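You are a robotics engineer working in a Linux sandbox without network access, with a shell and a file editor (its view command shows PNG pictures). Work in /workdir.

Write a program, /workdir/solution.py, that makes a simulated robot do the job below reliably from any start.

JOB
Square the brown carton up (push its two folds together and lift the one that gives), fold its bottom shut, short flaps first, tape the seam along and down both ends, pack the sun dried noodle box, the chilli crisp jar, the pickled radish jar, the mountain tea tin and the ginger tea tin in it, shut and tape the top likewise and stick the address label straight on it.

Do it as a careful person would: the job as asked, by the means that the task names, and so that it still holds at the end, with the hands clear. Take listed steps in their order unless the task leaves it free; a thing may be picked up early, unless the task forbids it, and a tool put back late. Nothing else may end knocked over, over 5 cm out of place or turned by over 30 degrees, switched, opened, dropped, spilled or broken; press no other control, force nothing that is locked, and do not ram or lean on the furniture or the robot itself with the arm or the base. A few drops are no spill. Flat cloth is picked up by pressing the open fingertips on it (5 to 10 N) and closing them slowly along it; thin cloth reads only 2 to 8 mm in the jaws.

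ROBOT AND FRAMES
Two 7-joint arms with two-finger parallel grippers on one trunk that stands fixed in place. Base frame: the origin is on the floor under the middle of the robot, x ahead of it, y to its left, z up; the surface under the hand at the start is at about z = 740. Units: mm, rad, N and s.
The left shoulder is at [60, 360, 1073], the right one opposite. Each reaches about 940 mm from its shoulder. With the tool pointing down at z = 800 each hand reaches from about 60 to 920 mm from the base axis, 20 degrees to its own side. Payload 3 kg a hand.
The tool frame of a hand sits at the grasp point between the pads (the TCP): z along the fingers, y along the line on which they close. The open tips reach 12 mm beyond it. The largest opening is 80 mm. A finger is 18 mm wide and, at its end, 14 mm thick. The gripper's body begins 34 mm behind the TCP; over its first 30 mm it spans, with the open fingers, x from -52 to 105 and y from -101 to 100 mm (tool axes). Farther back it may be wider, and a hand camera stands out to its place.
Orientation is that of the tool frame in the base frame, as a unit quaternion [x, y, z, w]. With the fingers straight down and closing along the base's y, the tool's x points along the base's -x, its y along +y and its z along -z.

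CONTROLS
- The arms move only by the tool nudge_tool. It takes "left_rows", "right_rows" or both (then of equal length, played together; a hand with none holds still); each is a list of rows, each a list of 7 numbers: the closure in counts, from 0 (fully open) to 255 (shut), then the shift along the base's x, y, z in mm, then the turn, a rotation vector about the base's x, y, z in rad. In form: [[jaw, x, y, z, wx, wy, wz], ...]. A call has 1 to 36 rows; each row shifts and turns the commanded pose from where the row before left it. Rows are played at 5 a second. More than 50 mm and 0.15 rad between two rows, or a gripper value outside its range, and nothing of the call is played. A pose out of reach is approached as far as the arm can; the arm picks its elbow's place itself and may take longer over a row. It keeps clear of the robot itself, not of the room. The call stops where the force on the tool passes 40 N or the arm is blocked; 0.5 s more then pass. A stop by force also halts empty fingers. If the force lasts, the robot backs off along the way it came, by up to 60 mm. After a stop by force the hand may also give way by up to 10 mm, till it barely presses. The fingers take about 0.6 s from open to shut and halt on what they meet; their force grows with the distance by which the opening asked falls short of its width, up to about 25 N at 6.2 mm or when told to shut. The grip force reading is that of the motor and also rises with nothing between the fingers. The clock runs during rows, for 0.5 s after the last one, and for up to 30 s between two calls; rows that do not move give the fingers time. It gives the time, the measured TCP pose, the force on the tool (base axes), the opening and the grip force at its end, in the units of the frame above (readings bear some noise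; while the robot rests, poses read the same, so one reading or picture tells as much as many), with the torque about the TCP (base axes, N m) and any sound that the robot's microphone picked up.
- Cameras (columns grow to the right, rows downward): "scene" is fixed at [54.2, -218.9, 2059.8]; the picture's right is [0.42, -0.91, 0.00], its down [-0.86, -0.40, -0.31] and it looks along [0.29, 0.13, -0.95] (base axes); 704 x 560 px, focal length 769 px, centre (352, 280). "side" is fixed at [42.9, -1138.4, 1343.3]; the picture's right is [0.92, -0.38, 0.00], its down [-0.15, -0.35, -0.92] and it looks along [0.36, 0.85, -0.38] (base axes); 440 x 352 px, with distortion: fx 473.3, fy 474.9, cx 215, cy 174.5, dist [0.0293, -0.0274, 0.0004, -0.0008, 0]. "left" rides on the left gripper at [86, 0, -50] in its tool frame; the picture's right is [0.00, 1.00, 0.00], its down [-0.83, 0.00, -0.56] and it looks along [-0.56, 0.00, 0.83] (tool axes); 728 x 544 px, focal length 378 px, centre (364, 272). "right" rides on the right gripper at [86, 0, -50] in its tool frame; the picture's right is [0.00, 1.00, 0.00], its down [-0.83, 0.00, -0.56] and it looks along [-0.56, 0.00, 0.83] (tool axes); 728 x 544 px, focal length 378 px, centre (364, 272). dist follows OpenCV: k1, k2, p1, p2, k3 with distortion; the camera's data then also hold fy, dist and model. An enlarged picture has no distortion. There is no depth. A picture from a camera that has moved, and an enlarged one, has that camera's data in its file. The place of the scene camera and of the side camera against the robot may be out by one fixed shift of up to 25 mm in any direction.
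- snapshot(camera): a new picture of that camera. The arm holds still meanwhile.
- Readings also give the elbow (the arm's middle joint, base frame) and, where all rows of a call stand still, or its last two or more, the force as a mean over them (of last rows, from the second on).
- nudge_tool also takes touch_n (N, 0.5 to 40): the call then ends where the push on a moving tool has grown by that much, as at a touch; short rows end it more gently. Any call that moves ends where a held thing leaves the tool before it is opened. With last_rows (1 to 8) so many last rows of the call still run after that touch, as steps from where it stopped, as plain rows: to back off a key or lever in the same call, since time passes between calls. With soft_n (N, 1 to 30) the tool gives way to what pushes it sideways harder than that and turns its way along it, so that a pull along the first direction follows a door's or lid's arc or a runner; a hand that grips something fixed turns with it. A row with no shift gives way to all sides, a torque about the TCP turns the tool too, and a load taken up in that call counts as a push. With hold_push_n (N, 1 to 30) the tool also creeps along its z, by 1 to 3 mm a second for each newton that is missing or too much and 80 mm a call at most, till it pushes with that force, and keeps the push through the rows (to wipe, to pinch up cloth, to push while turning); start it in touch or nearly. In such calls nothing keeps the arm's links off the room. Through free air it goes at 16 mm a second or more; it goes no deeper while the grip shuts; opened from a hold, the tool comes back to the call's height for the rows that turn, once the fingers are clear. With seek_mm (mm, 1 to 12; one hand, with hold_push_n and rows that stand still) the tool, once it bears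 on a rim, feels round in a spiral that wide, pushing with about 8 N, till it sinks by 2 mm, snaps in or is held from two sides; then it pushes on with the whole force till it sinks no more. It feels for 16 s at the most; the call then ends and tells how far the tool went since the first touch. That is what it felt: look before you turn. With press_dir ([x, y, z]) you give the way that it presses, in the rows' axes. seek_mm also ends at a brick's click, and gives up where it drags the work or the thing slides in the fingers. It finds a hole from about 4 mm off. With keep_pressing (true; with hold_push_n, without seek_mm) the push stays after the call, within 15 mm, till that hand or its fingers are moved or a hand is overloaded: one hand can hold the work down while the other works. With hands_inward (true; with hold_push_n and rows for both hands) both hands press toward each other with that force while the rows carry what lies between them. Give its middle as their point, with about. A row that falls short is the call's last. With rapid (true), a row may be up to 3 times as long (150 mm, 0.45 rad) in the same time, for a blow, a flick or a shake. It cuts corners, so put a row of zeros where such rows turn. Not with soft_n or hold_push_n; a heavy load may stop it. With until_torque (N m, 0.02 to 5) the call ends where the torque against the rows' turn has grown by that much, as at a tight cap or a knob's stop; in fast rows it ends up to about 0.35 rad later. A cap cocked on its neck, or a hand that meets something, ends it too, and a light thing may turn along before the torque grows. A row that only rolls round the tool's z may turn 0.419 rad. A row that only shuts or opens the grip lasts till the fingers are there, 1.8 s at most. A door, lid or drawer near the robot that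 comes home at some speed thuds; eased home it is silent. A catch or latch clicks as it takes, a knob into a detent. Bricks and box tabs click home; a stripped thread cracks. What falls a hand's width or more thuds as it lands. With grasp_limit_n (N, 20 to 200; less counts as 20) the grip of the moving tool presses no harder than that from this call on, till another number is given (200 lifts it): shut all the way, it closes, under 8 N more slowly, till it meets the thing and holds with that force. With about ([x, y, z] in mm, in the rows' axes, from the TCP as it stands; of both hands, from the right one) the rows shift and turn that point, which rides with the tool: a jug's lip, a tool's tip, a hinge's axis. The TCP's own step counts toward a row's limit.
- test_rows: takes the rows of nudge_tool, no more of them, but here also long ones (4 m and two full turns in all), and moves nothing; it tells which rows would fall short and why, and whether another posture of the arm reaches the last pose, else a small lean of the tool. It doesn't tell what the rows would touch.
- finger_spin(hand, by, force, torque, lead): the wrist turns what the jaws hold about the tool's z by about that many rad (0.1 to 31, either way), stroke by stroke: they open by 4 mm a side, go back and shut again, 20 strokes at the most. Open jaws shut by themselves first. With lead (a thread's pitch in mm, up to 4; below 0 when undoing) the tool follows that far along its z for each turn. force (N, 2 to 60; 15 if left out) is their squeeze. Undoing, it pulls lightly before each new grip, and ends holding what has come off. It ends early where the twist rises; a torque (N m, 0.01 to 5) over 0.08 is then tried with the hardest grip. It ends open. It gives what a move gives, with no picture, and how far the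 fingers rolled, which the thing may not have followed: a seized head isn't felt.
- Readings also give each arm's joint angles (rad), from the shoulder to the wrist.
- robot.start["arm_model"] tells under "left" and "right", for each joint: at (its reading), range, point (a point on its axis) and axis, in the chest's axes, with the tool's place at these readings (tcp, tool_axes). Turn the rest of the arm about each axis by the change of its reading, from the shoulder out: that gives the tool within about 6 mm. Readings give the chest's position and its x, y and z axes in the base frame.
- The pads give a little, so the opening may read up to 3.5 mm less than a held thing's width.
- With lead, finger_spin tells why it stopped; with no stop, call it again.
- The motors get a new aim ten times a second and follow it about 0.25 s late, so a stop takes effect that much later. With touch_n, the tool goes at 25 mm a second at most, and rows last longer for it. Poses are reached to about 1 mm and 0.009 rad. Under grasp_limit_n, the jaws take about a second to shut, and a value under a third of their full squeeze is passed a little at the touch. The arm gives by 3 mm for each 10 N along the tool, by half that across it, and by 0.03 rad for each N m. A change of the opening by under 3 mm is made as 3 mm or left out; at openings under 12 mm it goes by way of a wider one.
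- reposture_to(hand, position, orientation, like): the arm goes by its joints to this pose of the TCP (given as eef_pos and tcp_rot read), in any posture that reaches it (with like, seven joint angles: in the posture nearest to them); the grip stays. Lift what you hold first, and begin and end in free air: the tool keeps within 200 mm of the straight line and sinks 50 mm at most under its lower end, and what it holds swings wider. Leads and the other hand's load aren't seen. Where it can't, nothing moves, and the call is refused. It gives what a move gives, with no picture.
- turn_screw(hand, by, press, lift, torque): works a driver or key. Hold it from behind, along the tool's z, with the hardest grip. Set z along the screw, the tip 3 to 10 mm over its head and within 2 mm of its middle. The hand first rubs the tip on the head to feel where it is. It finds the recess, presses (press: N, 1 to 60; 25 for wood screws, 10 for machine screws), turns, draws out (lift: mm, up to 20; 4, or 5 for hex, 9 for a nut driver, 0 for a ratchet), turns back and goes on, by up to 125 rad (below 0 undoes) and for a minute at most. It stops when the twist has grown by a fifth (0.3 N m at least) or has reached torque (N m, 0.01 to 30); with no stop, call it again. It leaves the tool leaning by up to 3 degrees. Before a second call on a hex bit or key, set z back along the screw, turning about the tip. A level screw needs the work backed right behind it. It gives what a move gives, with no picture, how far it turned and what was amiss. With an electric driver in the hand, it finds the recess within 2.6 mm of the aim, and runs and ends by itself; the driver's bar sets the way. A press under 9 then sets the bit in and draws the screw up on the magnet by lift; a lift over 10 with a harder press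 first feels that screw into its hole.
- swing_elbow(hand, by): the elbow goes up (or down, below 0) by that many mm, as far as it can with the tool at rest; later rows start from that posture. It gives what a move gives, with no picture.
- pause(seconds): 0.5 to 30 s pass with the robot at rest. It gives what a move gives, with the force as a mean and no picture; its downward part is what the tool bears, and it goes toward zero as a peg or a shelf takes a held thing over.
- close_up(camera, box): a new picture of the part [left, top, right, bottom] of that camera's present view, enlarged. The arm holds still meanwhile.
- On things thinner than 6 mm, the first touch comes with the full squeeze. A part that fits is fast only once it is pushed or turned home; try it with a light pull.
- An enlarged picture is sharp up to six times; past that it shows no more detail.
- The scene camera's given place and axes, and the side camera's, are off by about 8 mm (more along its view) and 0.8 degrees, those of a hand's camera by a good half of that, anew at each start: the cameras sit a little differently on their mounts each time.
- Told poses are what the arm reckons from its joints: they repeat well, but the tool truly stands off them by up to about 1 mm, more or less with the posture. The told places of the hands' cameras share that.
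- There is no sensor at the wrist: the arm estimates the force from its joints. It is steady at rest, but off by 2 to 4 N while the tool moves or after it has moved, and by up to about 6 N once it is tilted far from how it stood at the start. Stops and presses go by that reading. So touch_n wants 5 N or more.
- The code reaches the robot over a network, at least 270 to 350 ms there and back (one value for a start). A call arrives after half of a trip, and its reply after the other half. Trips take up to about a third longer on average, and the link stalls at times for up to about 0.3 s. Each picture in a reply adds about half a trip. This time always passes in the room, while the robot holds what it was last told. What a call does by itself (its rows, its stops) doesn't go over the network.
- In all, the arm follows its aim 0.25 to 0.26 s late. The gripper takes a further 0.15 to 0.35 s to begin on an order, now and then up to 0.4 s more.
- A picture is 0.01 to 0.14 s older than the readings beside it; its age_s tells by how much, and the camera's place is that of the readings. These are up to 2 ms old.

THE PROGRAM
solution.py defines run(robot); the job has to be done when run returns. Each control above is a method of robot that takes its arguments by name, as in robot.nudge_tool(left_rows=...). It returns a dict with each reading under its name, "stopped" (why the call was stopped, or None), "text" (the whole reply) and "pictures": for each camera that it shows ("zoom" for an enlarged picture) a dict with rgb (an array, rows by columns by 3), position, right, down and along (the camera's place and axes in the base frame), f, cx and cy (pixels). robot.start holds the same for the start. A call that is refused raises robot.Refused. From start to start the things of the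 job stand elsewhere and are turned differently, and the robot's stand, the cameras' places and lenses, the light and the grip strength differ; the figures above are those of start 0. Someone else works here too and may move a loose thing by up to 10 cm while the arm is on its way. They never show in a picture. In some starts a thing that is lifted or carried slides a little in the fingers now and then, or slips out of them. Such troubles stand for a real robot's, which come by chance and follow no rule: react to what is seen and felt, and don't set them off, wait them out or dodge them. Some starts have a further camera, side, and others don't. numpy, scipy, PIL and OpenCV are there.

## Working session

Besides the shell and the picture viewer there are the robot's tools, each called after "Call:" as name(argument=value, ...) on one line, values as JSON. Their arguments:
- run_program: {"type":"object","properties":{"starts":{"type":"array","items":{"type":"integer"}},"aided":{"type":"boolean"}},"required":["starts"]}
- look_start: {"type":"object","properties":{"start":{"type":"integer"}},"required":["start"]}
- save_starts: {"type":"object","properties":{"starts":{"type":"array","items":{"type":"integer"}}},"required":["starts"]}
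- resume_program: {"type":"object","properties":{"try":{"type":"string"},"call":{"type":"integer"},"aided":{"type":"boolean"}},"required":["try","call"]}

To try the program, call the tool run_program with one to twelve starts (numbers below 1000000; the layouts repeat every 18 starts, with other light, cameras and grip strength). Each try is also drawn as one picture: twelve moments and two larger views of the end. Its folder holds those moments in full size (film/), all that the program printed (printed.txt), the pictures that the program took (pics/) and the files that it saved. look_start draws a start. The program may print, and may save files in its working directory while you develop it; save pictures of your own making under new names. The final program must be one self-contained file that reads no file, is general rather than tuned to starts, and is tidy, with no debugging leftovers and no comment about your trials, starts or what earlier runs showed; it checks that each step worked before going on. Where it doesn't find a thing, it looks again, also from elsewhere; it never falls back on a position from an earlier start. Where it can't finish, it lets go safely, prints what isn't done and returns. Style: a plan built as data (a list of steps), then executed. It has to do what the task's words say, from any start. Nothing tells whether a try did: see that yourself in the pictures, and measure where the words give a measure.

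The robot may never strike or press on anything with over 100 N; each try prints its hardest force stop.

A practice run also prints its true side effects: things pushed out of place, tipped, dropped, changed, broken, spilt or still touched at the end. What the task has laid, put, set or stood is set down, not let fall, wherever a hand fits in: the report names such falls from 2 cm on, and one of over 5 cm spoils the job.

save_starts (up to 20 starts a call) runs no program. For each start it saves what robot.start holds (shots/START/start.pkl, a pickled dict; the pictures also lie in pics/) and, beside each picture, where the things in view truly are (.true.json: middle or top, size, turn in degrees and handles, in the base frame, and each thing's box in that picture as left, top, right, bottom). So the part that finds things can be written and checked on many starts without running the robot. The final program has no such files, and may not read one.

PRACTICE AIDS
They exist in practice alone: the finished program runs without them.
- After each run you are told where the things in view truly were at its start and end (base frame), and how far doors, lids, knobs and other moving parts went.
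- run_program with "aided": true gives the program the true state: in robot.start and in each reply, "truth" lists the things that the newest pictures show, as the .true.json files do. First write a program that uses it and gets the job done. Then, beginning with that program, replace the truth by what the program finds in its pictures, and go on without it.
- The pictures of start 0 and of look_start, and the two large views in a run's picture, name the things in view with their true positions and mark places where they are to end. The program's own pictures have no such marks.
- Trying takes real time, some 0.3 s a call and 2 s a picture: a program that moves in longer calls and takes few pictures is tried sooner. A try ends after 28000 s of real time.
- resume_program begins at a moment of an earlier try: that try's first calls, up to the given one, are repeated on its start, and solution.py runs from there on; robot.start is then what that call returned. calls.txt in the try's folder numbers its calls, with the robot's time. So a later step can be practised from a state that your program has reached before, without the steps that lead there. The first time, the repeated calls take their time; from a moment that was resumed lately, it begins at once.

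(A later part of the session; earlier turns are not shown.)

View /workdir/pics/ends128.png

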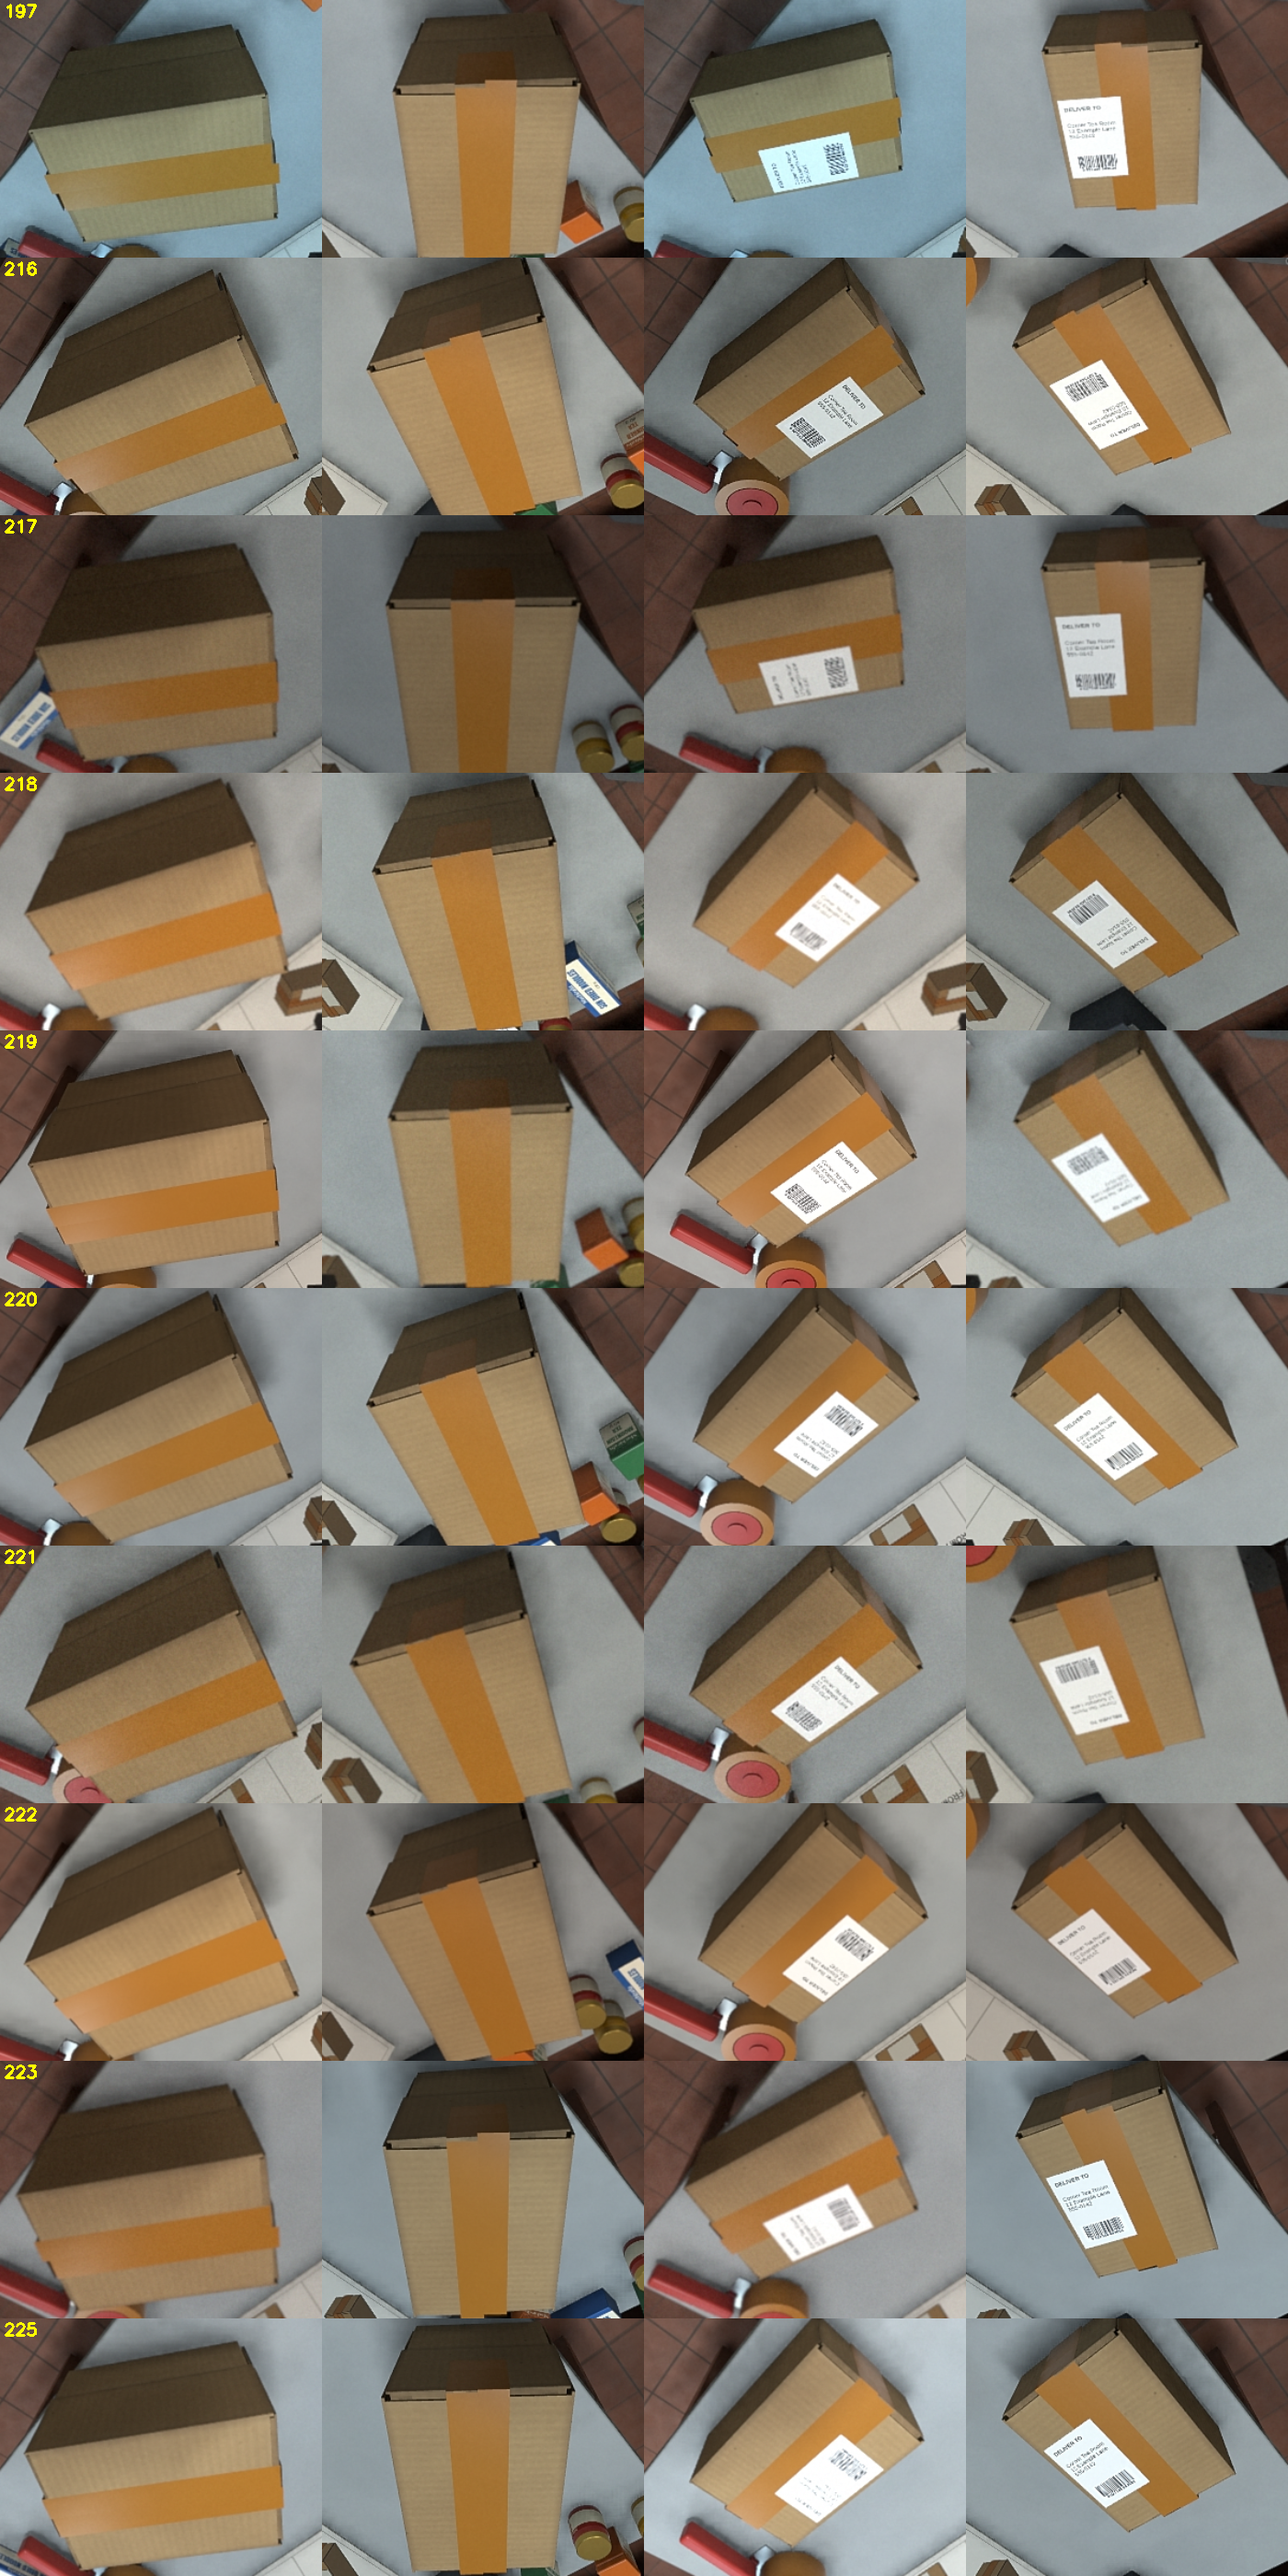

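View /workdir/pics/fgun.png

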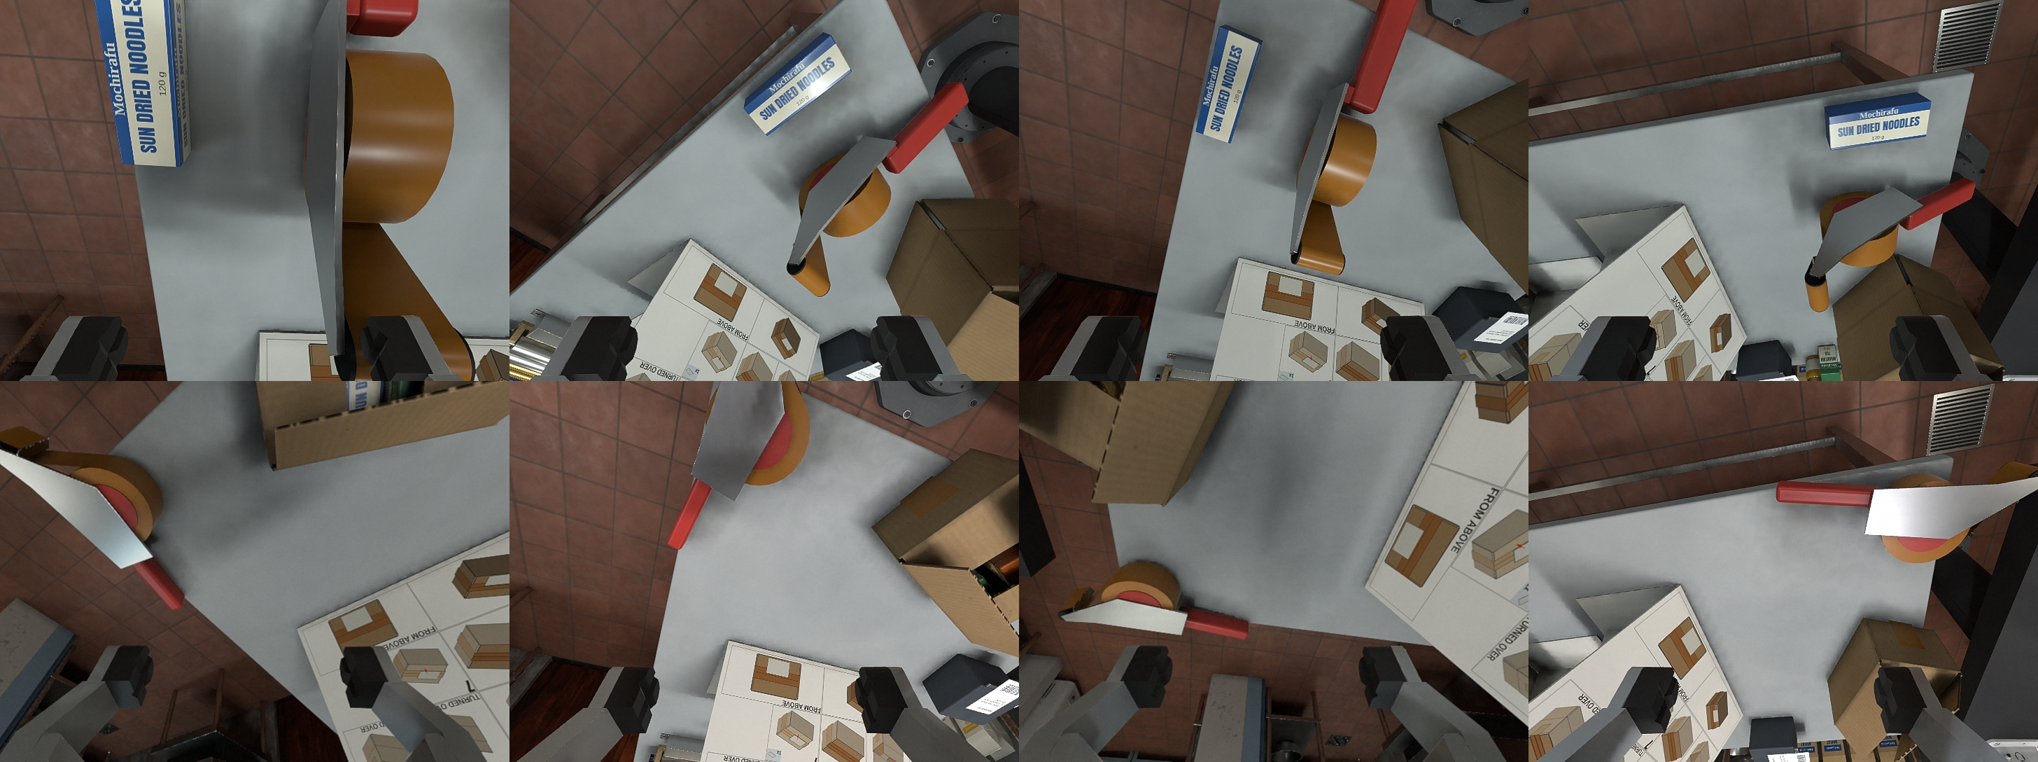

